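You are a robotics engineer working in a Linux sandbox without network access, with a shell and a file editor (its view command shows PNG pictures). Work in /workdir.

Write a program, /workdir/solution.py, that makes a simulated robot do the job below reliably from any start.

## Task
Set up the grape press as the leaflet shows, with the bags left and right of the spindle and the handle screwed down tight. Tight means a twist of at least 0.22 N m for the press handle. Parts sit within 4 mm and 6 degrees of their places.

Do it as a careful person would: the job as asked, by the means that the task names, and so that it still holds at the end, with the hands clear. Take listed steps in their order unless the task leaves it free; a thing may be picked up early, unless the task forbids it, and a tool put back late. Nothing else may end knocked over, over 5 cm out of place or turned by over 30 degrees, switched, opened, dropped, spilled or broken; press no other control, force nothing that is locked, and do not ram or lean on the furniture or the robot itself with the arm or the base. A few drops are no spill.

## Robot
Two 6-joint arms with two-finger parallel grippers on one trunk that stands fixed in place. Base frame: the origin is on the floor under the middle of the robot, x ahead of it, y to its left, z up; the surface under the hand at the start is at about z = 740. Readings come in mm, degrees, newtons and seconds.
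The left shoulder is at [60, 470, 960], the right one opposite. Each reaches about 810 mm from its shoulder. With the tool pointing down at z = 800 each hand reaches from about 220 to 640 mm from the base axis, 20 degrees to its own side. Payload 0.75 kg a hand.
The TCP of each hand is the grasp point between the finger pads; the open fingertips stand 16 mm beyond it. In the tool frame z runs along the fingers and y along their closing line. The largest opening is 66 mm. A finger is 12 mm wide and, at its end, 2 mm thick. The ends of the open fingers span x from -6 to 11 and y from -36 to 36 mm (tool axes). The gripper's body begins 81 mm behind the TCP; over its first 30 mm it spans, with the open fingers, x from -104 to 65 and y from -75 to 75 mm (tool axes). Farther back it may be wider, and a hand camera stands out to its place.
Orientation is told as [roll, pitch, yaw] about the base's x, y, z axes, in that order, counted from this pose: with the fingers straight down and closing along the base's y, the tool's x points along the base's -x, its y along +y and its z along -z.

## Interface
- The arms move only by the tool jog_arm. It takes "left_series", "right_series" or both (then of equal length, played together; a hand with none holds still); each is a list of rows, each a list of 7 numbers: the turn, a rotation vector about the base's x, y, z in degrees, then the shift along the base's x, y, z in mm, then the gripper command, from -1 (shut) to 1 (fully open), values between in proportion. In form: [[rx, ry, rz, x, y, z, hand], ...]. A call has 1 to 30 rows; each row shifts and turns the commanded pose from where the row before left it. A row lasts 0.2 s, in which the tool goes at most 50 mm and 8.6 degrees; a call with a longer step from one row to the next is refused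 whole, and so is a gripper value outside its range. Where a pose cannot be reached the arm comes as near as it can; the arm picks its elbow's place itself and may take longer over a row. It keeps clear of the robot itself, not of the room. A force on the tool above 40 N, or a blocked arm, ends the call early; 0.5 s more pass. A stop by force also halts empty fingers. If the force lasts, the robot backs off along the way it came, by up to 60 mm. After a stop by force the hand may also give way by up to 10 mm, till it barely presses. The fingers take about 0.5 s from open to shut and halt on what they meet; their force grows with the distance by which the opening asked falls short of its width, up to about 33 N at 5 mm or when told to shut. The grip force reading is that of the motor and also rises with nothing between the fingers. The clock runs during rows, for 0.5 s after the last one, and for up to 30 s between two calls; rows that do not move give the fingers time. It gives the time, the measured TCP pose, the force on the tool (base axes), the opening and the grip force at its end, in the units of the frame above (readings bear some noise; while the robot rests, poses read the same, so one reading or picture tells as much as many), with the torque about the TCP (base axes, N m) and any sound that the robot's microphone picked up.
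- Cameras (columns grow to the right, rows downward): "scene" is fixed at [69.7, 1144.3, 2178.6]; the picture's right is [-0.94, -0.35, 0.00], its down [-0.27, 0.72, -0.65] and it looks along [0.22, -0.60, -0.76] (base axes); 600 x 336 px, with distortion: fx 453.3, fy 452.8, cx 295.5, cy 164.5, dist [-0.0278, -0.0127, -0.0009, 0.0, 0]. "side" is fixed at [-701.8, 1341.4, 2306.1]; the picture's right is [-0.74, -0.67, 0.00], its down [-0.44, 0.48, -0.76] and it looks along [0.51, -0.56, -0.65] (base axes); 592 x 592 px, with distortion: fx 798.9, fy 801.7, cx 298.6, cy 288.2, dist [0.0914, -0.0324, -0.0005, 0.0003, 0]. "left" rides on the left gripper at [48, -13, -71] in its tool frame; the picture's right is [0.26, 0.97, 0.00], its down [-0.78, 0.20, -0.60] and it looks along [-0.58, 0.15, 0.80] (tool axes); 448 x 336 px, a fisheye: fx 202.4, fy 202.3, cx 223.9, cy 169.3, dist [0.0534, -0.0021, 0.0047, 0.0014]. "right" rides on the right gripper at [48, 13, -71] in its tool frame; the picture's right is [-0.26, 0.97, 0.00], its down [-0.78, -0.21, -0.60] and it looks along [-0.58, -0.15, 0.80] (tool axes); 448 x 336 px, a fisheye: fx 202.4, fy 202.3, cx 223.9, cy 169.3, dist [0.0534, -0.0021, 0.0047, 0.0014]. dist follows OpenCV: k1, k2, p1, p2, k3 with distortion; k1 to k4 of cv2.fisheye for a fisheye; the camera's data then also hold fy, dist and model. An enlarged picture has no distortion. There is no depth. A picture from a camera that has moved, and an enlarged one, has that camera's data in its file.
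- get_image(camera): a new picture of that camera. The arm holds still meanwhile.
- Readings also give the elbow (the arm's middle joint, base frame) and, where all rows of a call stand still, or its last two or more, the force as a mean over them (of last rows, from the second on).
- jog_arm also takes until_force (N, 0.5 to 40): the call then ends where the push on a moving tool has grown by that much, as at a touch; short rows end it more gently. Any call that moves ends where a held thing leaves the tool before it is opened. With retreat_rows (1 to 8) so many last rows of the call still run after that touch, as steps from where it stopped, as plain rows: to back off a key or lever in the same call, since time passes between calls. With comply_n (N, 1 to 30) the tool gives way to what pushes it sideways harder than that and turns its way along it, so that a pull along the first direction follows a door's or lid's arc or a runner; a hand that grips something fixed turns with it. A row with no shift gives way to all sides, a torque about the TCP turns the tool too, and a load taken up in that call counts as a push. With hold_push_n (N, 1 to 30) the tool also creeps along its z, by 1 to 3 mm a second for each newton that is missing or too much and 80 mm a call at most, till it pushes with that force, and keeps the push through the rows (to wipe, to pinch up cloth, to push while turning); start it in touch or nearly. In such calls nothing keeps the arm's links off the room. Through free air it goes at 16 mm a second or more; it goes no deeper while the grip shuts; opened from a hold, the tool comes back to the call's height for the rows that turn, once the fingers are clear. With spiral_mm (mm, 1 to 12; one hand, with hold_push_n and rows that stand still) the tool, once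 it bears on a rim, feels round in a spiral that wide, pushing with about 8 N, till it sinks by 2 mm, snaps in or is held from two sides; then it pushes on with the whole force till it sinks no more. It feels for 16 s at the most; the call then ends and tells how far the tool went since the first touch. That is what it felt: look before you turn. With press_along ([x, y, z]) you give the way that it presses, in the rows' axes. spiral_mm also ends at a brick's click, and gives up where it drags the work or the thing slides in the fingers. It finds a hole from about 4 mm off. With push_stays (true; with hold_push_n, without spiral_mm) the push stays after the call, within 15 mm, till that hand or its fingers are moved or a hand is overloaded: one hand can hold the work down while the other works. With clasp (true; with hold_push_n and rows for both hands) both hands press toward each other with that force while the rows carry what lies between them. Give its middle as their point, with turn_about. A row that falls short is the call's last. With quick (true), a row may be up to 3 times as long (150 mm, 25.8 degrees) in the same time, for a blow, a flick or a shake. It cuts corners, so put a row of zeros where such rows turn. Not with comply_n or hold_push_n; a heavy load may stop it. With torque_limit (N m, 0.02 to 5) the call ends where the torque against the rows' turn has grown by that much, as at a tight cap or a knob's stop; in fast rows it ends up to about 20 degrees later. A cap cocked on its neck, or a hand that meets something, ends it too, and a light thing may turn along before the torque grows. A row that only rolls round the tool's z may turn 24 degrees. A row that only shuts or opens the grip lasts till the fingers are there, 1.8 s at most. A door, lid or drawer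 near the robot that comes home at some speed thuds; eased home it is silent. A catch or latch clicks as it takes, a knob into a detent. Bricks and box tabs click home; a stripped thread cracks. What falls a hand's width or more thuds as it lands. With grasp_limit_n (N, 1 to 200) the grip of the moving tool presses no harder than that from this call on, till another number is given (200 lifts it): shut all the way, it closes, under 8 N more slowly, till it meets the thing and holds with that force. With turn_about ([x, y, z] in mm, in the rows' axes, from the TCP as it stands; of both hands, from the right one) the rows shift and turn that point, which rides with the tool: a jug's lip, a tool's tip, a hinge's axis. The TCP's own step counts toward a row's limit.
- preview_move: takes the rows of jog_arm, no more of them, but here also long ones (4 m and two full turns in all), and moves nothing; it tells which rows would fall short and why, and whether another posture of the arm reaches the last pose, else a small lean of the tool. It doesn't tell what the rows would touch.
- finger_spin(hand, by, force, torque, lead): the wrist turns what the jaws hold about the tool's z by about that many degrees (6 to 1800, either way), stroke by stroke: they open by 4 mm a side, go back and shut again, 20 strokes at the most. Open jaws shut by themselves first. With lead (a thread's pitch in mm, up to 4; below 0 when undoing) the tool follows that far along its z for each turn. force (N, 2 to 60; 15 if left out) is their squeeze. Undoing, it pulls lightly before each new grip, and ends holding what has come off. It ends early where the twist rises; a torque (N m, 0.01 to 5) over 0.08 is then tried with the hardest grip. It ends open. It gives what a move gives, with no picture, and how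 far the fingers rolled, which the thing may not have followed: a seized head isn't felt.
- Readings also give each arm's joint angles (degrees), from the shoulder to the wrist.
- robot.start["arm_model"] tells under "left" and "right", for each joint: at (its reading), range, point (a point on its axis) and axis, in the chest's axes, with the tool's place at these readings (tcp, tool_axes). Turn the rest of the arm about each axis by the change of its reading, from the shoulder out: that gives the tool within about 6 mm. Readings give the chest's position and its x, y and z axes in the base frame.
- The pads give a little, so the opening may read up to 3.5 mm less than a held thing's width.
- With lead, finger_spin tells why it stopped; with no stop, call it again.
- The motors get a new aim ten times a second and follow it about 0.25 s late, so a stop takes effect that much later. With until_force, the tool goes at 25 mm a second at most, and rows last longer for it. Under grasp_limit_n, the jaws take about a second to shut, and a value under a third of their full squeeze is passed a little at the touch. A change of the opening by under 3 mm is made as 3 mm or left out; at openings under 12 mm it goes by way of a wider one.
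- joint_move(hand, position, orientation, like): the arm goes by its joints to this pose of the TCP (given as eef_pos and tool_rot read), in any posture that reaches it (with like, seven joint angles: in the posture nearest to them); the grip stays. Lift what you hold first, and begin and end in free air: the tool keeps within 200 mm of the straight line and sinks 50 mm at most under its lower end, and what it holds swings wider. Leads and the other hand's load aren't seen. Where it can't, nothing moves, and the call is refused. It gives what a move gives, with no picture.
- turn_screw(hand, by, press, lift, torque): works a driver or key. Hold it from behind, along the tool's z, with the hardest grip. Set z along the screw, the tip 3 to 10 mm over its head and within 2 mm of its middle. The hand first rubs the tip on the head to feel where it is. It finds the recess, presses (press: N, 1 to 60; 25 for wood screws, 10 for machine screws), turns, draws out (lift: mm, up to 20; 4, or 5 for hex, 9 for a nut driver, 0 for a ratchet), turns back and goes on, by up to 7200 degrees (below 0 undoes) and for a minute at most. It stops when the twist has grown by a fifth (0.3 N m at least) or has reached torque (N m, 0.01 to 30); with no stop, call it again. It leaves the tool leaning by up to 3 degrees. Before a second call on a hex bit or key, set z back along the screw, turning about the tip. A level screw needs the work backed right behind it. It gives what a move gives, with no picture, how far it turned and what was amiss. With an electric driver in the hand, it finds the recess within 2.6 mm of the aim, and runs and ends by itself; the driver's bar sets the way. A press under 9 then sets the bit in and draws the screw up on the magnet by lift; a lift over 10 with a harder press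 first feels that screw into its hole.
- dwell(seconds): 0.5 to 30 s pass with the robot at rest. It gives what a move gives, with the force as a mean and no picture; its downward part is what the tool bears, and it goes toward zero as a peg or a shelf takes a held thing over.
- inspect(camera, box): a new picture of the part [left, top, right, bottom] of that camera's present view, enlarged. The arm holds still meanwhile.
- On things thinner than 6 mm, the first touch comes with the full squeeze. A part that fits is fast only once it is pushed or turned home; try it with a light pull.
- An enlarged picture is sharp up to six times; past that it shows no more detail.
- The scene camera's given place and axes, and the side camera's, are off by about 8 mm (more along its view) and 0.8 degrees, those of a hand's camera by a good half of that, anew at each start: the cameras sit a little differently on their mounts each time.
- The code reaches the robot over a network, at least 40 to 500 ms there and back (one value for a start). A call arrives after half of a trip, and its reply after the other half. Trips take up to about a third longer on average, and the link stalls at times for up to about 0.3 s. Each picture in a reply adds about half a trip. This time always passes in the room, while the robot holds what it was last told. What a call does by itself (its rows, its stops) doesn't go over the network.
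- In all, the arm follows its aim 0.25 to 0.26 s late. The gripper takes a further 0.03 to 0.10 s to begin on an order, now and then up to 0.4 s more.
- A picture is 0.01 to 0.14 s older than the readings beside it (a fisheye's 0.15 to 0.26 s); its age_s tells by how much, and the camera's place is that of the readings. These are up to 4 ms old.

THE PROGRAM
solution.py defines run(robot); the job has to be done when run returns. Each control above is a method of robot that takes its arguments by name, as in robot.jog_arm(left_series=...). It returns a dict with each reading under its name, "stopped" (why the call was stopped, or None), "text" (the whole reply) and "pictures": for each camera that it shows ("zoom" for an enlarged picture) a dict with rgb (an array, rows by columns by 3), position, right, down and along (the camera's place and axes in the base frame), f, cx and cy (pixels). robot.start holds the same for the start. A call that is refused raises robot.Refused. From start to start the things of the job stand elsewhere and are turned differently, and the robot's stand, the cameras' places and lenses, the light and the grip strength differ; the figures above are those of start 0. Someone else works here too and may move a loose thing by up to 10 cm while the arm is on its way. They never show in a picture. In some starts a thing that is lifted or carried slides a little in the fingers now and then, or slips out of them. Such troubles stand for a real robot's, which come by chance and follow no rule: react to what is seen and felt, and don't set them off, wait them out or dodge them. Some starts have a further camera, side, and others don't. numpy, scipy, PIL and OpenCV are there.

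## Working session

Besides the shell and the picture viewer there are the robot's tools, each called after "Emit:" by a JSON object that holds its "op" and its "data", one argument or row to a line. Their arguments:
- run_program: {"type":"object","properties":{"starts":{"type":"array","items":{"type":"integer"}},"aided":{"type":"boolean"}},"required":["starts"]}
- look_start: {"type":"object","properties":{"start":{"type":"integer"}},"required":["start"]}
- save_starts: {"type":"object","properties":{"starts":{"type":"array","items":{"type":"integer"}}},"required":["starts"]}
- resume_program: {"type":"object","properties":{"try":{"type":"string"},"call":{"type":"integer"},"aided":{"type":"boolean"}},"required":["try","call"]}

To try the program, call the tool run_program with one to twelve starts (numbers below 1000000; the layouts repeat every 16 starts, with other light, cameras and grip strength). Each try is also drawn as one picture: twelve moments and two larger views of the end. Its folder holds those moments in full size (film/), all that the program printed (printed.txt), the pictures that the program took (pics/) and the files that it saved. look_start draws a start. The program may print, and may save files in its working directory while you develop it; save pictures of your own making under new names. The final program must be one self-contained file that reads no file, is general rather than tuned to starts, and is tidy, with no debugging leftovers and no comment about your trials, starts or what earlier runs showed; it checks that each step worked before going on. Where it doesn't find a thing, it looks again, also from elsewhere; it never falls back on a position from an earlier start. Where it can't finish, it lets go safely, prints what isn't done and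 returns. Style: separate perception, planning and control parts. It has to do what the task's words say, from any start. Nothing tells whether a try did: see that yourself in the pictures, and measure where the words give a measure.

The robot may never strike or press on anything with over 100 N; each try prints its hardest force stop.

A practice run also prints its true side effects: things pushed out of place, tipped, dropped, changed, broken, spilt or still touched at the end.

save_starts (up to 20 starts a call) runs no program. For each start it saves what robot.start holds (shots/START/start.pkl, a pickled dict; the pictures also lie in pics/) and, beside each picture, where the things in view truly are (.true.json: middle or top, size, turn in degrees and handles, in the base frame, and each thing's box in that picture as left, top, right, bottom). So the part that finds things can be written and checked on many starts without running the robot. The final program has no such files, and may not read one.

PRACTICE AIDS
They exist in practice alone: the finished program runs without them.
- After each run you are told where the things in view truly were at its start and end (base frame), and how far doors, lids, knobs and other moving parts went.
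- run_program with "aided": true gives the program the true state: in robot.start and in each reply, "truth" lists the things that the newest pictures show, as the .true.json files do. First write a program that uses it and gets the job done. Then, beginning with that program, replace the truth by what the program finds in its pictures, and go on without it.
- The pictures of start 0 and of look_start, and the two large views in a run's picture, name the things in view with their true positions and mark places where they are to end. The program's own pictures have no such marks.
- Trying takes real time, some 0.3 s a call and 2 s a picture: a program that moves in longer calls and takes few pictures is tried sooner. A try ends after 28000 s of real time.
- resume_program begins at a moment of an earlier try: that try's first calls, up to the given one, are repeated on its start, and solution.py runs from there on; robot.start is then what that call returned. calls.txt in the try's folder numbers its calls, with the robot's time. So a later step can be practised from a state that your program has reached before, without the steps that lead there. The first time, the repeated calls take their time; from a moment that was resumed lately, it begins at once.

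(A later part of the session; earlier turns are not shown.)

```bash
cd /workdir; ls; wc -l src/*.py dev/*.py; cat src/10_geometry.py src/20_robot_model.py
```

```text
dev
pics
runs
shots
solution.py
src
start0
view
   199 src/10_geometry.py
   151 src/20_robot_model.py
   195 src/30_parts.py
   221 src/40_perception.py
   109 src/45_detection.py
   277 src/50_planning.py
   211 src/60_control.py
   177 src/70_workcell.py
   208 src/75_handling.py
    65 src/80_task.py
    67 dev/basefit.py
     6 dev/build.py
    25 dev/calcam.py
    40 dev/cam.py
    68 dev/ctl.py
     7 dev/ed.py
    42 dev/edge.py
    15 dev/exp.py
    78 dev/geo1.py
    41 dev/harness.py
    37 dev/kcal.py
    41 dev/kcal2.py
    57 dev/kin.py
  1813 dev/lib.py
    19 dev/mont.py
    18 dev/offline.py
    20 dev/plan_all.py
    11 dev/plot.py
    28 dev/shape.py
     4 dev/show.py
    10 dev/vis.py
  4260 total
"""Sets up the grape press: bags, staves, hoop, board, spacers, washer, handle.

Units are millimetres and degrees, poses are 4x4 matrices in the robot's base frame.
The file has five parts: models, perception, planning, control and the task itself.
"""
import functools
import itertools

import cv2
import numpy as np
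from scipy.spatial import ConvexHull
from scipy.spatial.transform import Rotation


# ======================================================================================
# Geometry
# ======================================================================================

UP = np.array([0.0, 0.0, 1.0])


def turn(axis, angle):
    """Rotation (or a stack of them) about coordinate axis 0, 1 or 2, as a pose."""
    angle = np.radians(angle)
    i, j = (axis + 1) % 3, (axis + 2) % 3
    pose = np.tile(np.eye(4), np.shape(angle) + (1, 1))
    pose[..., i, i] = pose[..., j, j] = np.cos(angle)
    pose[..., j, i] = np.sin(angle)
    pose[..., i, j] = -np.sin(angle)
    return pose


def shift(x=0.0, y=0.0, z=0.0):
    pose = np.eye(4)
    pose[:3, 3] = x, y, z
    return pose


def screw(step):
    """Pose from a rotation vector and a shift."""
    pose = shift(*step[3:6])
    pose[:3, :3] = cv2.Rodrigues(np.radians(np.asarray(step[:3], float)))[0]
    return pose


def rotation_vector(matrix):
    return Rotation.from_matrix(matrix[..., :3, :3]).as_rotvec(degrees=True)


def inverse(pose):
    result = np.eye(4)
    result[:3, :3] = pose[:3, :3].T
    result[:3, 3] = -pose[:3, :3].T @ pose[:3, 3]
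    return result


def apply(pose, points):
    """Points carried by a pose, or by each of a stack of poses."""
    points = np.asarray(points, float)
    origin = pose[..., :3, 3] if points.ndim == 1 else pose[..., None, :3, 3]
    return points @ np.swapaxes(pose[..., :3, :3], -1, -2) + origin


def unit(vector):
    return vector / (np.linalg.norm(vector, axis=-1, keepdims=True) + 1e-12)


def angle_between(a, b):
    return np.degrees(np.arccos(np.clip(np.sum(unit(a) * unit(b), -1), -1, 1)))


def wrap(angle, period=360.0):
    return (angle + period / 2) % period - period / 2


def heading(vector):
    return np.degrees(np.arctan2(vector[..., 1], vector[..., 0]))


def polar(radius, azimuth, z=0.0):
    azimuth = np.radians(azimuth)
    return np.stack(np.broadcast_arrays(radius * np.cos(azimuth), radius * np.sin(azimuth), z), -1)


def robust_fit(residuals, start, robust_rows, scale, iterations=3):
    """Gauss-Newton; the first robust_rows residuals lose weight beyond scale."""
    x = np.array(start, float)
    for _ in range(iterations):
        r = residuals(x)
        jacobian = np.array([(residuals(x + 1e-3 * e) - r) / 1e-3 for e in np.eye(len(x))]).T
        weight = np.ones(len(r))
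        weight[:robust_rows] = 1 / (1 + (r[:robust_rows] / scale) ** 2)
        normal = jacobian.T @ (jacobian * weight[:, None]) + 1e-9 * np.eye(len(x))
        x -= np.linalg.solve(normal, jacobian.T @ (weight * r))
    return x


class Solid:
    """A convex body, given by its corners."""

    def __init__(self, corners):
        self.corners = np.array(corners, float)
        self.hull = ConvexHull(self.corners)
        self.planes = np.unique(np.round(self.hull.equations, 4), axis=0)
        self.centre = (self.corners.min(0) + self.corners.max(0)) / 2
        self.radius = np.linalg.norm(self.corners - self.centre, axis=1).max()

    def surface(self, spacing):
        """Points about spacing apart that cover the body's faces and include its corners."""
        points = [self.corners]
        for a, b, c in self.corners[self.hull.simplices]:
            n = int(np.ceil(2 * max(np.linalg.norm([b - a, c - a, c - b], axis=1)) / spacing))
            s, t = np.array([(i, j) for i in range(n + 1) for j in range(n + 1 - i)]).T / n
            points.append(a + np.outer(s, b - a) + np.outer(t, c - a))
        points = np.vstack(points)
        first = np.unique(np.floor(points / spacing), axis=0, return_index=True)[1]
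        return points[np.union1d(first, np.arange(len(self.corners)))]

    def blocks(self, eye, points, grow):
        """Which of the points this body, grown on all sides, hides from the eye."""
        sight = points - eye
        nearest = np.clip(sight @ (self.centre - eye) / (sight ** 2).sum(1), 0, 1)
        hidden = np.linalg.norm(eye + nearest[:, None] * sight - self.centre, axis=1) < self.radius + 2 * abs(grow)
        slope = sight[hidden] @ self.planes[:, :3].T
        slope[np.abs(slope) < 1e-9] = 1e-9
        crossing = (grow - self.planes @ np.append(eye, 1)) / slope
        enter = np.where(slope < 0, crossing, 0).max(1, initial=0)
        leave = np.where(slope > 0, crossing, 1).min(1, initial=1)
        hidden[hidden] = enter < leave
        return hidden


def box(x, y, z):
    return Solid(list(itertools.product(x, y, z)))


def circle(radius, z=0.0, sides=48):
    return polar(radius, np.arange(sides) * 360 / sides, z)


def octagon(apothem, z=0.0):
    return polar(apothem / np.cos(np.pi / 8), 22.5 + 45 * np.arange(8), z)


def rectangle(half_x, half_y, z=0.0):
    return np.array([[half_x, -half_y, z], [half_x, half_y, z], [-half_x, half_y, z], [-half_x, -half_y, z]], float)


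def loft(*outlines):
    return Solid(np.vstack(outlines))


def disc(radius, low, high, bevel):
    return loft(circle(radius - bevel, low), circle(radius, low + bevel),
                circle(radius, high - bevel), circle(radius - bevel, high))


def edge_samples(starts, ends, faces, crease, spacing):
    """Rows of point, direction, the normals of the two faces that meet there, and a crease flag."""
    lengths = np.linalg.norm(ends - starts, axis=1)
    along = np.arange(spacing / 2, lengths.sum(), spacing)
    index = np.searchsorted(np.cumsum(lengths), along)
    direction = unit(ends - starts)[index]
    points = ends[index] - direction * (np.cumsum(lengths)[index] - along)[:, None]
    return np.c_[points, direction, faces[index].reshape(-1, 6), crease[index]]


def solid_edges(solid, spacing, creases=True):
    """Edges of a body. Gentle ones count only where they form its outline."""
    hull = solid.hull
    facet, corner = np.nonzero(hull.neighbors > np.arange(len(hull.neighbors))[:, None])
    faces = hull.equations[np.c_[facet, hull.neighbors[facet, corner]], :3]
    ends = solid.corners[hull.simplices[facet[:, None], (corner[:, None] + [1, 2]) % 3]]
    bend = angle_between(faces[:, 0], faces[:, 1])
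    real = bend > 0.5
    return edge_samples(ends[real, 0], ends[real, 1], faces[real], (bend[real] > 35) & creases, spacing)


def rim_edges(outline, spacing, facing=UP):
    """A closed line drawn on a face, such as the mouth of a bore."""
    count = len(outline)
    return edge_samples(outline, np.roll(outline, -1, 0), np.tile(facing, (count, 2, 1)), np.ones(count), spacing)


def cord_edges(outline, radius, spacing):
    """Lines along a round cord that follows a level outline; two of them form its outline in any view."""
    line = rim_edges(outline, spacing)
    outward = np.cross(line[:, 3:6], UP)

    def around(angle):
        return np.cos(np.radians(angle)) * outward + np.sin(np.radians(angle)) * UP

    return np.vstack([np.c_[line[:, :3] + radius * around(angle), line[:, 3:6], around(angle - 15), around(angle + 15),
                            np.zeros(len(line))] for angle in range(0, 360, 30)])


def placed_edges(edges, pose):
    vectors = edges[:, 3:12].reshape(-1, 3, 3) @ pose[:3, :3].T
    return np.c_[apply(pose, edges[:, :3]), vectors.reshape(-1, 9), edges[:, 12]]


# ======================================================================================
# Model of the robot
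# ======================================================================================

HANDS = ("left", "right")
OTHER = {"left": "right", "right": "left"}
MIRROR = {"left": -1.0, "right": 1.0}
SHOULDER = {"left": np.array([60.0, 470.0, 960.0]), "right": np.array([60.0, -470.0, 960.0])}
UPPER_ARM = np.array([59.55, 0.0, 300.0])
FOREARM = 300.0
HAND_LENGTH = 199.7
MAX_OPENING = 66.0
# Working ranges: short of the stops, of the stretched elbow and of the straight wrist.
JOINT_LOW = np.array([-60.0, -70.0, 25.0, -165.0, 16.0, -168.0])
JOINT_HIGH = np.array([125.0, 69.0, 150.0, 165.0, 120.0, 168.0])
PARKED = np.array([5.0, -25.0, 105.0, 0.0, 85.0, 0.0])
TOOL_DOWN = np.diag([-1.0, 1.0, -1.0, 1.0])
CAMERA_ON_TOOL = {"left": np.array([48.0, -13.0, -71.0]), "right": np.array([48.0, 13.0, -71.0])}


def arm_frames(hand, joints):
    """Frames after each of the six joints, and the tool's; joints may be a stack."""
    q, mirror = np.asarray(joints, float), MIRROR[hand]
    waist = shift(*SHOULDER[hand]) @ turn(2, mirror * q[..., 0])
    upper = waist @ turn(1, q[..., 1])
    fore = upper @ shift(*UPPER_ARM) @ turn(1, q[..., 2] - 90)
    roll = fore @ shift(FOREARM) @ turn(0, mirror * q[..., 3])
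    wrist = roll @ turn(1, q[..., 4])
    flange = wrist @ turn(0, mirror * q[..., 5])
    return waist, upper, fore, roll, wrist, flange, flange @ shift(HAND_LENGTH) @ turn(1, 90)


def tool_pose(hand, joints):
    return arm_frames(hand, joints)[-1]


def solve_joints(hand, pose, least_elbow=0.0):
    """Joint angles for a tool pose or a stack of them; what is too far away is pointed at."""
    mirror = MIRROR[hand]
    wrist = pose[..., :3, 3] - HAND_LENGTH * pose[..., :3, 2] - SHOULDER[hand]
    upper, crank = np.linalg.norm(UPPER_ARM), np.degrees(np.arctan2(UPPER_ARM[0], UPPER_ARM[2]))
    bend = np.arccos(np.clip(((wrist ** 2).sum(-1) - upper ** 2 - FOREARM ** 2) / (2 * upper * FOREARM), -1, 1))
    bend = np.maximum(bend, np.radians(least_elbow - crank))
    lean = (np.arctan2(np.hypot(wrist[..., 0], wrist[..., 1]), wrist[..., 2])
            - np.arctan2(FOREARM * np.sin(bend), upper + FOREARM * np.cos(bend)))
    waist, shoulder, elbow = heading(wrist), np.degrees(lean) - crank, np.degrees(bend) + crank
    m = turn(1, 90 - shoulder - elbow) @ turn(2, -waist) @ pose @ turn(1, -90)
    roll = np.degrees(np.arctan2(m[..., 1, 0], -m[..., 2, 0]))
    pitch = np.degrees(np.arccos(np.clip(m[..., 0, 0], -1, 1)))
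    spin = np.degrees(np.arctan2(m[..., 0, 1], m[..., 0, 2]))
    return np.stack([mirror * waist, shoulder, elbow, mirror * roll, pitch, mirror * spin], -1)


def downward_torques(hand, frames, forces):
    """Torque on each joint, in N m, of downward forces given as (last joint that bears it, newtons, place)."""
    torques = []
    for index, (frame, axis) in enumerate(zip(frames, (2, 1, 1, 0, 1, 0))):
        lever = sum(force * (place - frame[..., :3, 3]) for link, force, place in forces if link >= index)
        sense = 1.0 if axis == 1 else MIRROR[hand]
        torques.append(1e-3 * sense * np.sum(frame[..., :3, axis] * np.cross(lever, -UP), -1))
    return np.stack(torques, -1)


def gravity_torques(hand, joints):
    frames = arm_frames(hand, joints)
    _, upper, fore, _, wrist, flange, _ = frames
    return downward_torques(hand, frames, [
        (1, 7.75, apply(upper, 0.72 * UPPER_ARM)), (2, 3.14, apply(fore, [105, 0, 0])), (3, 4.02, apply(fore, [249, 0, 0])),
        (4, 1.13, apply(wrist, [47, 0, 0])), (5, 7.6, apply(flange, [111, 0, 18]))])


class ArmModel:
    """How an arm's true joint angles and its camera differ from what it reports."""
    SAG = np.array([0.0, 0.005, -0.07, -0.03, 0.03, 0.0])  # degrees per N m of its own weight
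    # Prior spread of the errors: joint offsets, extra sag, turn and shift of the camera.
    SPREAD = np.r_[1.5, 1.5, 1.5, 3, 3, 3, 0.001, 0.03, 0.05, 0.1, 0.3, 0.1, [0.45] * 3, [5.0] * 3]

    def __init__(self, hand, nominal_mount, errors=np.zeros(18)):
        self.hand, self.nominal_mount, self.errors = hand, nominal_mount, errors
        self.mount = nominal_mount @ screw(errors[12:])

    def misreading(self, joints):
        return self.errors[:6] + (self.SAG + self.errors[6:12]) * gravity_torques(self.hand, joints)

    def true_joints(self, readings):
        return readings + self.misreading(readings)

    def readings(self, joints):
        return joints - self.misreading(joints - self.errors[:6])

    def camera(self, joints):
        return tool_pose(self.hand, joints) @ self.mount

    def room(self, joints):
        """Degrees left to the nearest end of a working range; negative beyond it."""
        stops = self.errors[:6] * [1, 1, 0, 1, 0, 1]
        return np.minimum(joints - stops - JOINT_LOW, JOINT_HIGH - joints + stops).min(-1)


def finger(side):
    """One finger of the shut gripper in the tool frame."""
    sections = [(16, -4, 7, 0, 2), (-43, -27, 23, 3, 24), (-80, -29, 28, 5, 26)]
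    return Solid([(x, side * y, z) for z, x0, x1, y0, y1 in sections for x in (x0, x1) for y in (y0, y1)])


class GripperShape:
    """The hand's solids and surface points in the tool frame."""

    def __init__(self, hand):
        lens = CAMERA_ON_TOOL[hand][1]
        self.fingers = {side: finger(side) for side in (-1, 1)}
        self.lens_block = box((37, 62), (lens - 10, lens + 10), (-94, -69))
        self.body = [box((-40, 28), (-78, 78), (-112, -80)), box((-110, -40), (-21, 21), (-138, -90)),
                     box((-45, 30), (-32, 32), (-225, -112))]
        parts = [(self.fingers[-1].surface(5), -0.5), (self.fingers[1].surface(5), 0.5),
                 (self.lens_block.surface(6), 0)] + [(solid.surface(11), 0) for solid in self.body]
        self.shut_points = np.vstack([points for points, _ in parts])
        self.travel = np.vstack([np.tile([0, share, 0], (len(points), 1)) for points, share in parts])
        self.sparse = np.unique(np.floor(self.shut_points / 18), axis=0, return_index=True)[1]

    def points(self, opening):
        return self.shut_points + opening * self.travel

    def solids(self, pose, opening):
        placed = [(solid, pose @ shift(y=side * opening / 2)) for side, solid in self.fingers.items()]
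        return placed + [(solid, pose) for solid in self.body]


GRIPPER = {hand: GripperShape(hand) for hand in HANDS}
FOREARM_SOLID = box((-30, FOREARM + 25), (-32, 32), (-28, 28))
FOREARM_POINTS = FOREARM_SOLID.surface(28)
UPPER_ARM_SOLID = box((-30, 90), (-35, 35), (-30, 330))
# Balls (x, y, z, radius) that cover the hand, in the tool frame.
HAND_BALLS = np.array([[0, 22, -15, 40], [0, -22, -15, 40], [0, 45, -75, 52], [0, -45, -75, 52], [45, 0, -82, 35],
                       [-75, 0, -114, 48], [-8, 0, -135, 55], [-8, 0, -195, 55]], float)


def arm_solids(hand, joints, opening):
    _, upper, fore, _, _, _, tool = arm_frames(hand, joints)
    return [(UPPER_ARM_SOLID, upper), (FOREARM_SOLID, fore)] + GRIPPER[hand].solids(tool, opening)


def arm_balls(hand, joints, load=np.empty((0, 4))):
    """Centres and radii of balls that cover an arm; load adds balls that ride with the tool."""
    _, upper, fore, _, _, _, tool = arm_frames(hand, joints)
    riding = np.vstack([HAND_BALLS, load])
    centres = [apply(upper, np.outer([0.5, 0.75, 1], UPPER_ARM)),
               apply(fore, np.outer([0.2, 0.4, 0.6, 0.8], [FOREARM, 0, 0])), apply(tool, riding[:, :3])]
    return np.concatenate(centres, -2), np.r_[[60] * 3, [52] * 4, riding[:, 3]]
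```

```bash
cd /workdir; cat src/30_parts.py src/40_perception.py
```

```text
# ======================================================================================
# Models of the press and its parts
# ======================================================================================

TABLE_Z = 740.0
# Heights in the base's own frame, whose origin lies on the table under the spindle.
DISH_FLOOR, SOCKET_TOP, SPINDLE_TIP = 40.0, 60.0, 221.7
SOCKET_APOTHEM = 66.7
HOOP_DEPTH = 19.0  # how far the staves reach into the hoop
RACK_FLOOR, RACK_TOP = 6.0, 24.0
RACK_SLOTS = [shift(x, y, RACK_FLOOR) for x in (-66, -22, 22, 66) for y in (-40, 40)]
PAD = np.array([1.5, 0.0, 11.0])  # where the fingertips bear, in the tool frame


class Grasp:
    """A way to hold a part: the tool's pose in the part's frame and the width between the pads."""

    def __init__(self, pose, width, cost=0.0):
        self.pose, self.width, self.cost = pose, width, cost


def pinch(pad, toward, tilt, roll, width, cost=0.0):
    """The grasp with the pads at a point and the fingers tilted from straight down toward an azimuth."""
    pose = shift(*pad) @ turn(2, toward) @ turn(1, -tilt) @ TOOL_DOWN @ turn(2, roll) @ shift(*-PAD)
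    return Grasp(pose, width, cost + 0.01 * tilt)


def pad_height(lowest, tilt):
    """Height of the pads when the fingertips' lowest corner is at the given height."""
    return lowest + 5 * np.cos(np.radians(tilt)) + 5.5 * np.sin(np.radians(tilt))


def leanings(most, step=5):
    return itertools.product(range(0, most + 1, step), (0, 180))


class Kind:
    """What is known about a sort of part; its origin is the middle of its underside."""

    def __init__(self, name, solids, edges=(), grasps=(), symmetry=1, most_drop=0.0, pick_gap=14.0, release_gap=8.0,
                 shell=None, roughness=0.25):
        self.name, self.solids, self.grasps = name, solids, list(grasps)
        self.shell, self.roughness = shell or solids, roughness  # what the eye sees of it, and how closely
        self.edges = np.vstack([np.empty((0, 13)), *edges])
        self.symmetry, self.round = symmetry, symmetry > 8
        self.turns = turn(2, np.arange(symmetry) * 360.0 / symmetry)
        self.most_drop, self.pick_gap, self.release_gap = most_drop, pick_gap, release_gap
        self.corners = np.vstack([solid.corners for solid in solids])
        self.height = self.corners[:, 2].max()
        self.middle = np.array([0, 0, self.height / 2])
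        self.radius = np.linalg.norm(self.corners - self.middle, axis=1).max()

    def points(self):
        points = np.vstack([solid.surface(12) for solid in self.solids])
        return points[np.unique(np.floor(points / 10), axis=0, return_index=True)[1]]


def stave_kind():
    body = loft(rectangle(3.5, 19.5, 0), rectangle(5, 21, 1.5), rectangle(5, 21, 113.5), rectangle(3.5, 19.5, 115))
    grasps = []
    for tilt, roll in leanings(85):
        for depth in (17, 11):
            shallow = 0.06 * (17 - depth)
            grasps.append(pinch((0, -6 * np.sin(np.radians(tilt)), 115 - depth), 90, tilt, roll, 10, shallow))
            grasps.append(pinch((0, 0, 115 - depth), 0, tilt, roll, 42, shallow + 0.3))
        if tilt >= 70:
            grasps.append(pinch((-2, 0, 106), 0, tilt, roll, 42, 1.0))
    return Kind("stave", [body], [solid_edges(body, 2)], grasps, symmetry=2, most_drop=15)


BAG_RADIUS, BAG_CENTRE = 54.0, -31.0


def segment(radius, chord, z, centre=BAG_CENTRE + 1.1):
    """Outline of a circle cut off at some distance from its centre."""
    half_angle = np.degrees(np.arccos(chord / radius))
    return polar(radius, np.linspace(-half_angle, half_angle, 25), z) + [centre, 0, 0]


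def bag_kind():
    body = loft(*(segment(BAG_RADIUS, 8, z, BAG_CENTRE) for z in (0, 70)))
    cloth = loft(segment(48.7, 9.7, 0), segment(50.7, 7, 10), segment(52.5, 6.7, 25), segment(53, 6.6, 50),
                 segment(51.7, 6.8, 60), segment(45.7, 11, 69.5))
    edges = [solid_edges(cloth, 2, creases=False), cord_edges(segment(53.8, 6, 34.5), 0.9, 2.5)]
    grasps = []
    for (tilt, roll), sense, lowest, aside in itertools.product(leanings(65), (-1, 1), (48, 54, 59), (8, 14, 19)):
        thickness = np.sqrt(BAG_RADIUS ** 2 - aside ** 2) + BAG_CENTRE + 23
        grasps.append(pinch((thickness / 2 - 23, -sense * aside, pad_height(lowest, tilt)), 90 * sense, tilt, roll,
                            thickness, 0.03 * aside + 0.05 * (lowest - 48)))
    return Kind("bag", [body], edges, grasps, most_drop=14, pick_gap=18, release_gap=5, shell=[cloth], roughness=0.7)


def hoop_kind():
    walls = [loft(*(octagon(apothem, z)[[i - 1, i]] for apothem, z in ((76, 0), (73, 0), (76, 22), (62.8, 22), (62.8, 19))))
             for i in range(8)]
    edges = [solid_edges(loft(octagon(76, 0), octagon(76, 22)), 3), rim_edges(octagon(62.8, 22), 3)]
    grasps = [pinch((69.25, 0, pad_height(8, tilt)), 90 * sense, tilt, roll, 13.5)
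              for (tilt, roll), sense in itertools.product(leanings(60), (-1, 1))]
    return Kind("hoop", walls, edges, grasps, symmetry=8, most_drop=6, pick_gap=18)


def round_kind(name, layers, mouth, lowest, most_drop):
    """A part turned about its bore, from (radius, bottom, top, bevel) layers; it is held by the top one."""
    solids = [disc(*layer) for layer in layers]
    radius, _, top, _ = layers[-1]
    edges = [solid_edges(solid, layers[0][0] / 18) for solid in solids]
    edges += [rim_edges(circle(mouth, top), 1.5), rim_edges(circle(7, top + 7 - mouth), 1.5)]
    grasps = [pinch((0, 0, pad_height(lowest, tilt)), 0, tilt, roll, 2 * radius) for tilt, roll in leanings(60)]
    return Kind(name, solids, edges, grasps, symmetry=24, most_drop=most_drop)


def handle_kind():
    along_x = shift(z=18) @ turn(1, 90)
    arms = [Solid(apply(along_x, np.vstack([circle(4.5, sense * end, 24) for end in (15, 58)]))) for sense in (-1, 1)]
    ball = np.vstack([circle(9.2 * np.cos(slope), 9.2 * np.sin(slope), 16) for slope in np.radians(range(-60, 61, 30))])
    solids = [disc(17, 0, 22, 0.8), *arms, *(Solid(ball + [sense * 64.2, 0, 18]) for sense in (-1, 1))]
    edges = [solid_edges(solid, 1.5, creases=solid is solids[0]) for solid in solids] + [rim_edges(circle(8, 22), 1.5)]
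    grasps = [pinch((0, 0, pad_height(5, tilt)), 0, tilt, roll, 34) for tilt, roll in leanings(60)]
    return Kind("handle", solids, edges, grasps, symmetry=2)


def base_kind():
    dish = loft(circle(101.2, 38, 90), circle(104.85, 56, 90))
    spindle = loft(circle(6, DISH_FLOOR, 24), circle(6, SPINDLE_TIP - 6, 24), circle(4, SPINDLE_TIP, 24))
    spout = loft(*(np.array([[-95, -27, z], [-95, 27, z], [-129, -14, z], [-129, 14, z]]) for z in (36, 56)))
    socket = np.vstack([rim_edges(rectangle(6.83 + wall, 22.7 + wall, SOCKET_TOP), 4) for wall in (-1.4, 1.4)])
    sockets = [placed_edges(socket, turn(2, 45 * i) @ shift(x=SOCKET_APOTHEM)) for i in range(8)]
    rim = solid_edges(dish, 4, creases=False)
    rim = rim[(rim[:, 0] > -95) & (np.abs(rim[:, 5]) < 0.5)]
    collar = loft(octagon(75, DISH_FLOOR), octagon(75, SOCKET_TOP - 0.5))
    return Kind("base", [dish, collar, spout, spindle], [rim, solid_edges(spindle, 4, creases=False), *sockets])


def rack_kinds():
    plate = loft(rectangle(92, 80, 0), rectangle(92, 80, RACK_TOP))
    staves = [Solid(apply(slot, STAVE.corners)) for slot in RACK_SLOTS]
    full = Kind("rack of staves", [plate, *staves], [placed_edges(STAVE.edges, slot) for slot in RACK_SLOTS], symmetry=2)
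    return Kind("rack", [plate], [solid_edges(plate, 4)], symmetry=2), full


STAVE, BAG, HOOP, HANDLE = stave_kind(), bag_kind(), hoop_kind(), handle_kind()
BOARD = round_kind("board", [(57, 0, 14, 1), (20, 14, 30, 1)], mouth=7.6, lowest=17, most_drop=30)
SPACER = round_kind("spacer", [(26, 0, 24, 0.8)], mouth=8.9, lowest=5, most_drop=20)
WASHER = round_kind("washer", [(21, 0, 9, 0.8)], mouth=8.8, lowest=1, most_drop=10)
BASE, (RACK, FULL_RACK) = base_kind(), rack_kinds()
LEAFLET = Kind("leaflet", [box((190, 450), (-290, 290), (0, 60)), box((210, 450), (-290, 290), (0, 330))])
STAND = Kind("robot stand", [box((-100, 185), (-640, 640), (0, 105))])
UNSEEN = Kind("unseen things", [box((230, 900), (-800, 800), (0, 240)), box((690, 900), (-800, 800), (0, 330))])
MOVED = Kind("parts that someone may have moved", [box((-250, 300), (-680, 680), (0, 60))])
CLUTTER = Kind("unseen parts", [box((-250, 300), (-680, 680), (0, 125))])


class Place:
    """A pose at which to set a part down; from mouth above it on, a socket or the spindle guides it."""

    def __init__(self, kind, pose, mouth=0.0, yaws=(0,)):
        self.kind, self.pose, self.mouth = kind, pose, mouth
        self.poses = [pose @ turn(2, yaw) for yaw in yaws]

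    def miss(self, pose):
        """Distance and angle by which a pose of the part is off this place."""
        relative = inverse(self.pose) @ pose
        yaw = 0.0 if self.kind.round else wrap(heading(relative[:3, 0]), 360 / self.kind.symmetry)
        return (np.linalg.norm(apply(relative, self.kind.middle) - self.kind.middle),
                np.hypot(yaw, angle_between(relative[:3, 2], UP)))


def leaflet_places(base):
    """The places of the parts under the handle, in the leaflet's order; the far staves come first."""
    places = [Place(BAG, base @ turn(2, yaw) @ shift(x=-BAG_CENTRE, z=DISH_FLOOR)) for yaw in (90, -90)]
    places += [Place(STAVE, base @ turn(2, yaw) @ shift(x=SOCKET_APOTHEM, z=DISH_FLOOR), SOCKET_TOP - DISH_FLOOR)
               for yaw in (0, -45, 45, -90, 90, -135, 135, 180)]
    places.append(Place(HOOP, base @ shift(z=DISH_FLOOR + STAVE.height - HOOP_DEPTH), HOOP_DEPTH))
    level = DISH_FLOOR + BAG.height
    for kind in (BOARD, SPACER, SPACER, WASHER):
        places.append(Place(kind, base @ shift(z=level), SPINDLE_TIP - level))
        level += kind.height
    return places


class Thing:
    """A part as the robot believes it to lie."""

    def __init__(self, kind, pose):
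        self.kind, self.pose = kind, pose
        self.in_place = self.lost = False

    def middle(self):
        return apply(self.pose, self.kind.middle)

    def solids(self):
        return [(solid, self.pose) for solid in self.kind.solids]


# ======================================================================================
# Perception
# ======================================================================================

class View:
    """A picture, the pose of the camera that took it, and the solids known to be in its way."""

    def __init__(self, picture, pose, screens=()):
        self.picture, self.rgb, self.pose, self.screens = picture, picture["rgb"], pose, list(screens)
        self.focal = np.array([picture["f"], picture.get("fy", picture["f"])])
        self.centre = np.array([picture["cx"], picture["cy"]])
        self.fisheye = np.array(picture["dist"][:4]) if picture.get("model") == "fisheye" else None
        self.size = np.array(self.rgb.shape[1::-1])
        self.doubt = None  # how far the camera may be from its pose along each axis, where that matters

    @property
    def eye(self):
        return self.pose[:3, 3]

    def behind(self, screens):
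        """The same view with more things known to be in its way."""
        return View(self.picture, self.pose, self.screens + screens)

    def bend(self, angle):
        return angle * np.polyval(np.append(self.fisheye[::-1], 1), angle ** 2)

    def project(self, points):
        local = (points - self.eye) @ self.pose[:3, :3]
        if self.fisheye is None:
            scale = 1 / np.maximum(local[..., 2], 1e-3)
        else:
            radius = np.hypot(local[..., 0], local[..., 1]) + 1e-9
            scale = self.bend(np.minimum(np.arctan2(radius, local[..., 2]), 1.6)) / radius
        return local[..., :2] * scale[..., None] * self.focal + self.centre

    def rays(self, pixels):
        flat = (np.asarray(pixels, float) - self.centre) / self.focal
        radius = np.linalg.norm(flat, axis=-1, keepdims=True) + 1e-9
        table = np.linspace(0, 1.5, 300)
        angle = np.arctan(radius) if self.fisheye is None else np.interp(radius, self.bend(table), table)
        return np.concatenate([flat / radius * np.sin(angle), np.cos(angle)], -1) @ self.pose[:3, :3].T

    def on_level(self, pixels, z):
        rays = self.rays(pixels)
        return self.eye + rays * (z - self.eye[2]) / np.minimum(rays[..., 2:], -1e-3)

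    def frames(self, pixels, border=3):
        inside = ((pixels >= border) & (pixels <= self.size - 1 - border)).all(-1)
        return inside if self.fisheye is None else inside & (np.linalg.norm(pixels - self.centre, axis=-1) < 235)

    def smooth(self):
        return cv2.GaussianBlur(self.rgb.astype(np.float32), (0, 0), 0.8)

    def clear(self):
        """Mask of the pixels whose line of sight reaches the table."""
        pixels = np.dstack(np.meshgrid(*(np.arange(1.5, size, 4) for size in self.size)))
        behind = hidden(self.eye, self.on_level(pixels, TABLE_Z).reshape(-1, 3), self.screens, 2.0)
        mask = self.frames(pixels, 0) & ~behind.reshape(pixels.shape[:2])
        return cv2.resize(mask.astype(np.float32), tuple(map(int, self.size)))

    def tints(self):
        """Logarithms of red over green, blue over green, and green, each against the table's."""
        pixels = np.dstack(np.meshgrid(*(np.arange(0, size, 4) for size in self.size)))
        x, y, _ = np.moveaxis(self.on_level(pixels, TABLE_Z), -1, 0)
        table = (self.clear[::4, ::4] > 0.9) & (x > 320) & (x < 700) & (np.abs(y) < 550)
        colours = self.smooth[::4, ::4][table] if table.sum() > 50 else self.smooth.reshape(-1, 3)
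        red, green, blue = np.moveaxis(np.log((self.smooth + 4) / (np.median(colours, 0) + 4)), -1, 0)
        return np.dstack([red - green, blue - green, green])

    def edge_maps(self):
        """Edge strength and direction (as a vector of doubled angle), ever more blurred."""
        gx, gy = (contrast(cv2.Sobel(self.smooth, -1, *order) / 4, self.smooth) for order in ((1, 0), (0, 1)))
        field = np.dstack([(gx * gx - gy * gy).sum(2), 2 * (gx * gy).sum(2)])
        energy = (gx * gx + gy * gy).sum(2)
        floor = 0.04 ** 2 + 4 * np.median(energy) + 0.7 * cv2.GaussianBlur(energy, (0, 0), 1.5)
        field /= (energy + floor)[..., None]
        return {blur: cv2.GaussianBlur(field, (0, 0), blur) for blur in (1, 2, 4, 8)}


def contrast(change, colour):
    """A colour change relative to the brightness, with changes of hue counted double."""
    tone = unit(colour + 10)
    lighter = np.sum(change * tone, -1, keepdims=True) * tone
    return (2 * change - lighter) / (np.linalg.norm(colour, axis=-1, keepdims=True) + 40)


def sample(image, pixels):
    grid = pixels.reshape(len(pixels), -1, 2).astype(np.float32)
    values = cv2.remap(image, grid, None, cv2.INTER_LINEAR, borderMode=cv2.BORDER_REPLICATE)
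    return values.reshape(pixels.shape[:-1] + image.shape[2:])


def hidden(eye, points, screens, grow):
    result = np.zeros(len(points), bool)
    for solid, pose in screens:
        back = inverse(pose)
        result |= solid.blocks(apply(back, eye), apply(back, points), grow)
    return result


def facing_edges(kind, pose, eye):
    """The edges of a part that show from the eye if nothing else is in the way."""
    edges = placed_edges(kind.edges, pose)
    front = np.einsum("nfk,nk->nf", edges[:, 6:12].reshape(-1, 2, 3), eye - edges[:, :3]) > 0
    edges = edges[(front[:, 0] != front[:, 1]) | (front.all(1) & (edges[:, 12] > 0))]
    return edges[~hidden(eye, edges[:, :3], [(solid, pose) for solid in kind.shell], -0.3)]


NUDGE = 0.01  # of the prior spread, for derivatives


class Trace:
    """A part's visible edges in one view, and how they move there with each of the nudges."""

    def __init__(self, view, kind, pose, nudges, most=500):
        edges = facing_edges(kind, pose, view.eye)
        edges = edges[view.frames(view.project(edges[:, :3]))]
        edges = edges[~hidden(view.eye, edges[:, :3], view.screens, 2.0)]
        edges = edges[::max(1, len(edges) // most)]
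        self.view, self.points = view, edges[:, :3]
        self.pixels = view.project(self.points)
        self.tangents = unit(view.project(self.points + 0.1 * edges[:, 3:6]) - self.pixels)
        self.normals = self.tangents[:, ::-1] * [-1, 1]
        self.motion = (view.project(apply(nudges, self.points)) - self.pixels) / NUDGE
        self.across = np.einsum("knc,nc->nk", self.motion, self.normals)
        self.slack = max(1.0, kind.roughness * view.focal[0] / np.linalg.norm(apply(pose, kind.middle) - view.eye))  # pixels

    def support(self, guesses, blur, stride):
        """How well the picture's edges agree with each guess."""
        pixels = self.pixels[::stride] + np.tensordot(guesses, self.motion[:, ::stride], 1)
        nx, ny = self.normals[::stride].T
        field = sample(self.view.edge_maps[blur], pixels)
        return field[..., 0] @ (nx * nx - ny * ny) + field[..., 1] @ (2 * nx * ny)

    def nearest_edges(self, reach):
        """For each point the offset across it to the best edge nearby, and that edge's strength."""
        steps = np.arange(-reach - 1, reach + 1.1, 0.5)
        grid = (self.pixels[:, None, None] + self.normals[:, None, None] * steps[:, None, None]
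                + self.tangents[:, None, None] * np.arange(-3, 3.1, 1.5)[:, None])
        colours = sample(self.view.smooth, grid).mean(2)
        strength = np.linalg.norm(contrast(colours[:, 2:] - colours[:, :-2], colours.mean(1, keepdims=True)), axis=-1)
        before, peak, after = strength[:, :-2], strength[:, 1:-1], strength[:, 2:]
        steps = steps[2:-2]
        merit = np.where((peak >= before) & (peak >= after), np.sqrt(peak) / (1 + (steps / reach) ** 2), 0)
        best = np.arange(len(merit)), merit.argmax(1)
        fine = 0.25 * (before[best] - after[best]) / np.minimum(before[best] - 2 * peak[best] + after[best], -1e-9)
        return steps[best[1]] + np.clip(fine, -0.5, 0.5), peak[best] * (merit[best] > 0)


class Fit:
    """A measured pose, the share and number of edge points found where it puts them, and its doubt."""

    def __init__(self, pose, share=0.0, count=0, doubt=np.full(6, np.inf)):
        self.pose, self.share, self.count, self.doubt = pose, share, count, doubt


def search_pose(traces, rng, swarm=1200):
    """The best-supported guess, in units of the spread, by a swarm that closes in on it."""
    across = np.vstack([trace.across for trace in traces])
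    stiffness, size = across.T @ across / len(across), across.shape[1]
    stride = max(1, len(across) // 200)
    guesses = rng.normal(size=(swarm, size)) * rng.choice([0.5, 1.2], (swarm, 1))
    blurs = [blur for blur in (8, 4, 4, 2, 2, 1, 1) if blur <= max(2, np.sqrt(np.trace(stiffness)) / 2)]
    for blur in blurs:
        support = sum(trace.support(guesses, blur, stride) for trace in traces)
        merit = support / max(support.max(), 1e-6) - 0.012 * (guesses ** 2).sum(1)
        elite = guesses[np.argsort(-merit)[:swarm // 20]]
        scatter = np.linalg.cholesky(np.linalg.inv(4 * np.eye(size) + 3 * stiffness / blur ** 2))
        guesses = np.vstack([elite, np.repeat(elite, 19, 0) + rng.normal(size=(19 * len(elite), size)) @ scatter.T])
    return guesses[0]


def fit_pose(kind, pose, views, spread, frame=None, seed=0):
    """Match a part's edges to the views. Spread: the prior turns and shifts in the frame's axes."""
    frame = pose @ shift(*kind.middle) if frame is None else frame
    spread, doubted = np.array(spread, float), [view for view in views if view.doubt is not None]
    x = np.zeros(6 + 3 * len(doubted))

    def seen_from(view, x):
        """The part's pose as one view has it: each doubted view has a shift of its own."""
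        moved = frame @ screw(x[:6] * spread) @ inverse(frame) @ pose
        return shift(*x[6:].reshape(-1, 3)[doubted.index(view)] * view.doubt) @ moved if view in doubted else moved

    def trace_in(view):
        now = seen_from(view, x)
        return Trace(view, kind, now, np.array([seen_from(view, x + step) for step in NUDGE * np.eye(len(x))]) @ inverse(now))

    for reach in (None, 3, 2, 1.5):
        traces = [trace for trace in map(trace_in, views) if len(trace.points) >= 12]
        if not traces:
            return Fit(pose)
        if reach is None:
            x = search_pose(traces, np.random.default_rng(seed))
            continue
        offsets, strengths = map(np.concatenate, zip(*(trace.nearest_edges(reach * trace.slack) for trace in traces)))
        slack = np.concatenate([np.full(len(trace.points), trace.slack) for trace in traces])
        offsets, across = offsets / slack, np.vstack([trace.across for trace in traces]) / slack[:, None]
        trust, step = strengths ** 2 / (strengths ** 2 + 0.025 ** 2), np.zeros(len(x))
        for _ in range(4):
            weights = trust / (1 + ((offsets - across @ step) / (reach / 3)) ** 2) / 1.5 ** 2
            information = across.T @ (across * weights[:, None]) + np.eye(len(x))
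            step = np.linalg.solve(information, across.T @ (weights * offsets) - x)
        x = x + step
    good = (np.abs(offsets - across @ step) < 1.0) & (strengths > 0.015)
    return Fit(seen_from(None, x), good.mean(), good.sum(), np.sqrt(np.diag(np.linalg.inv(information)))[:6] * spread)


def best_fit(kind, pose, views, spread, frame=None, widenings=(1, 2, 4)):
    """Fit with ever wider priors until most of the edges are found."""
    fits = []
    for seed, widening in enumerate(widenings):
        fits.append(fit_pose(kind, pose, views, widening * np.array(spread), frame, seed))
        if fits[-1].share > 0.78:
            break
    return max(fits, key=lambda fit: fit.share - 0.03 * fits.index(fit))
```

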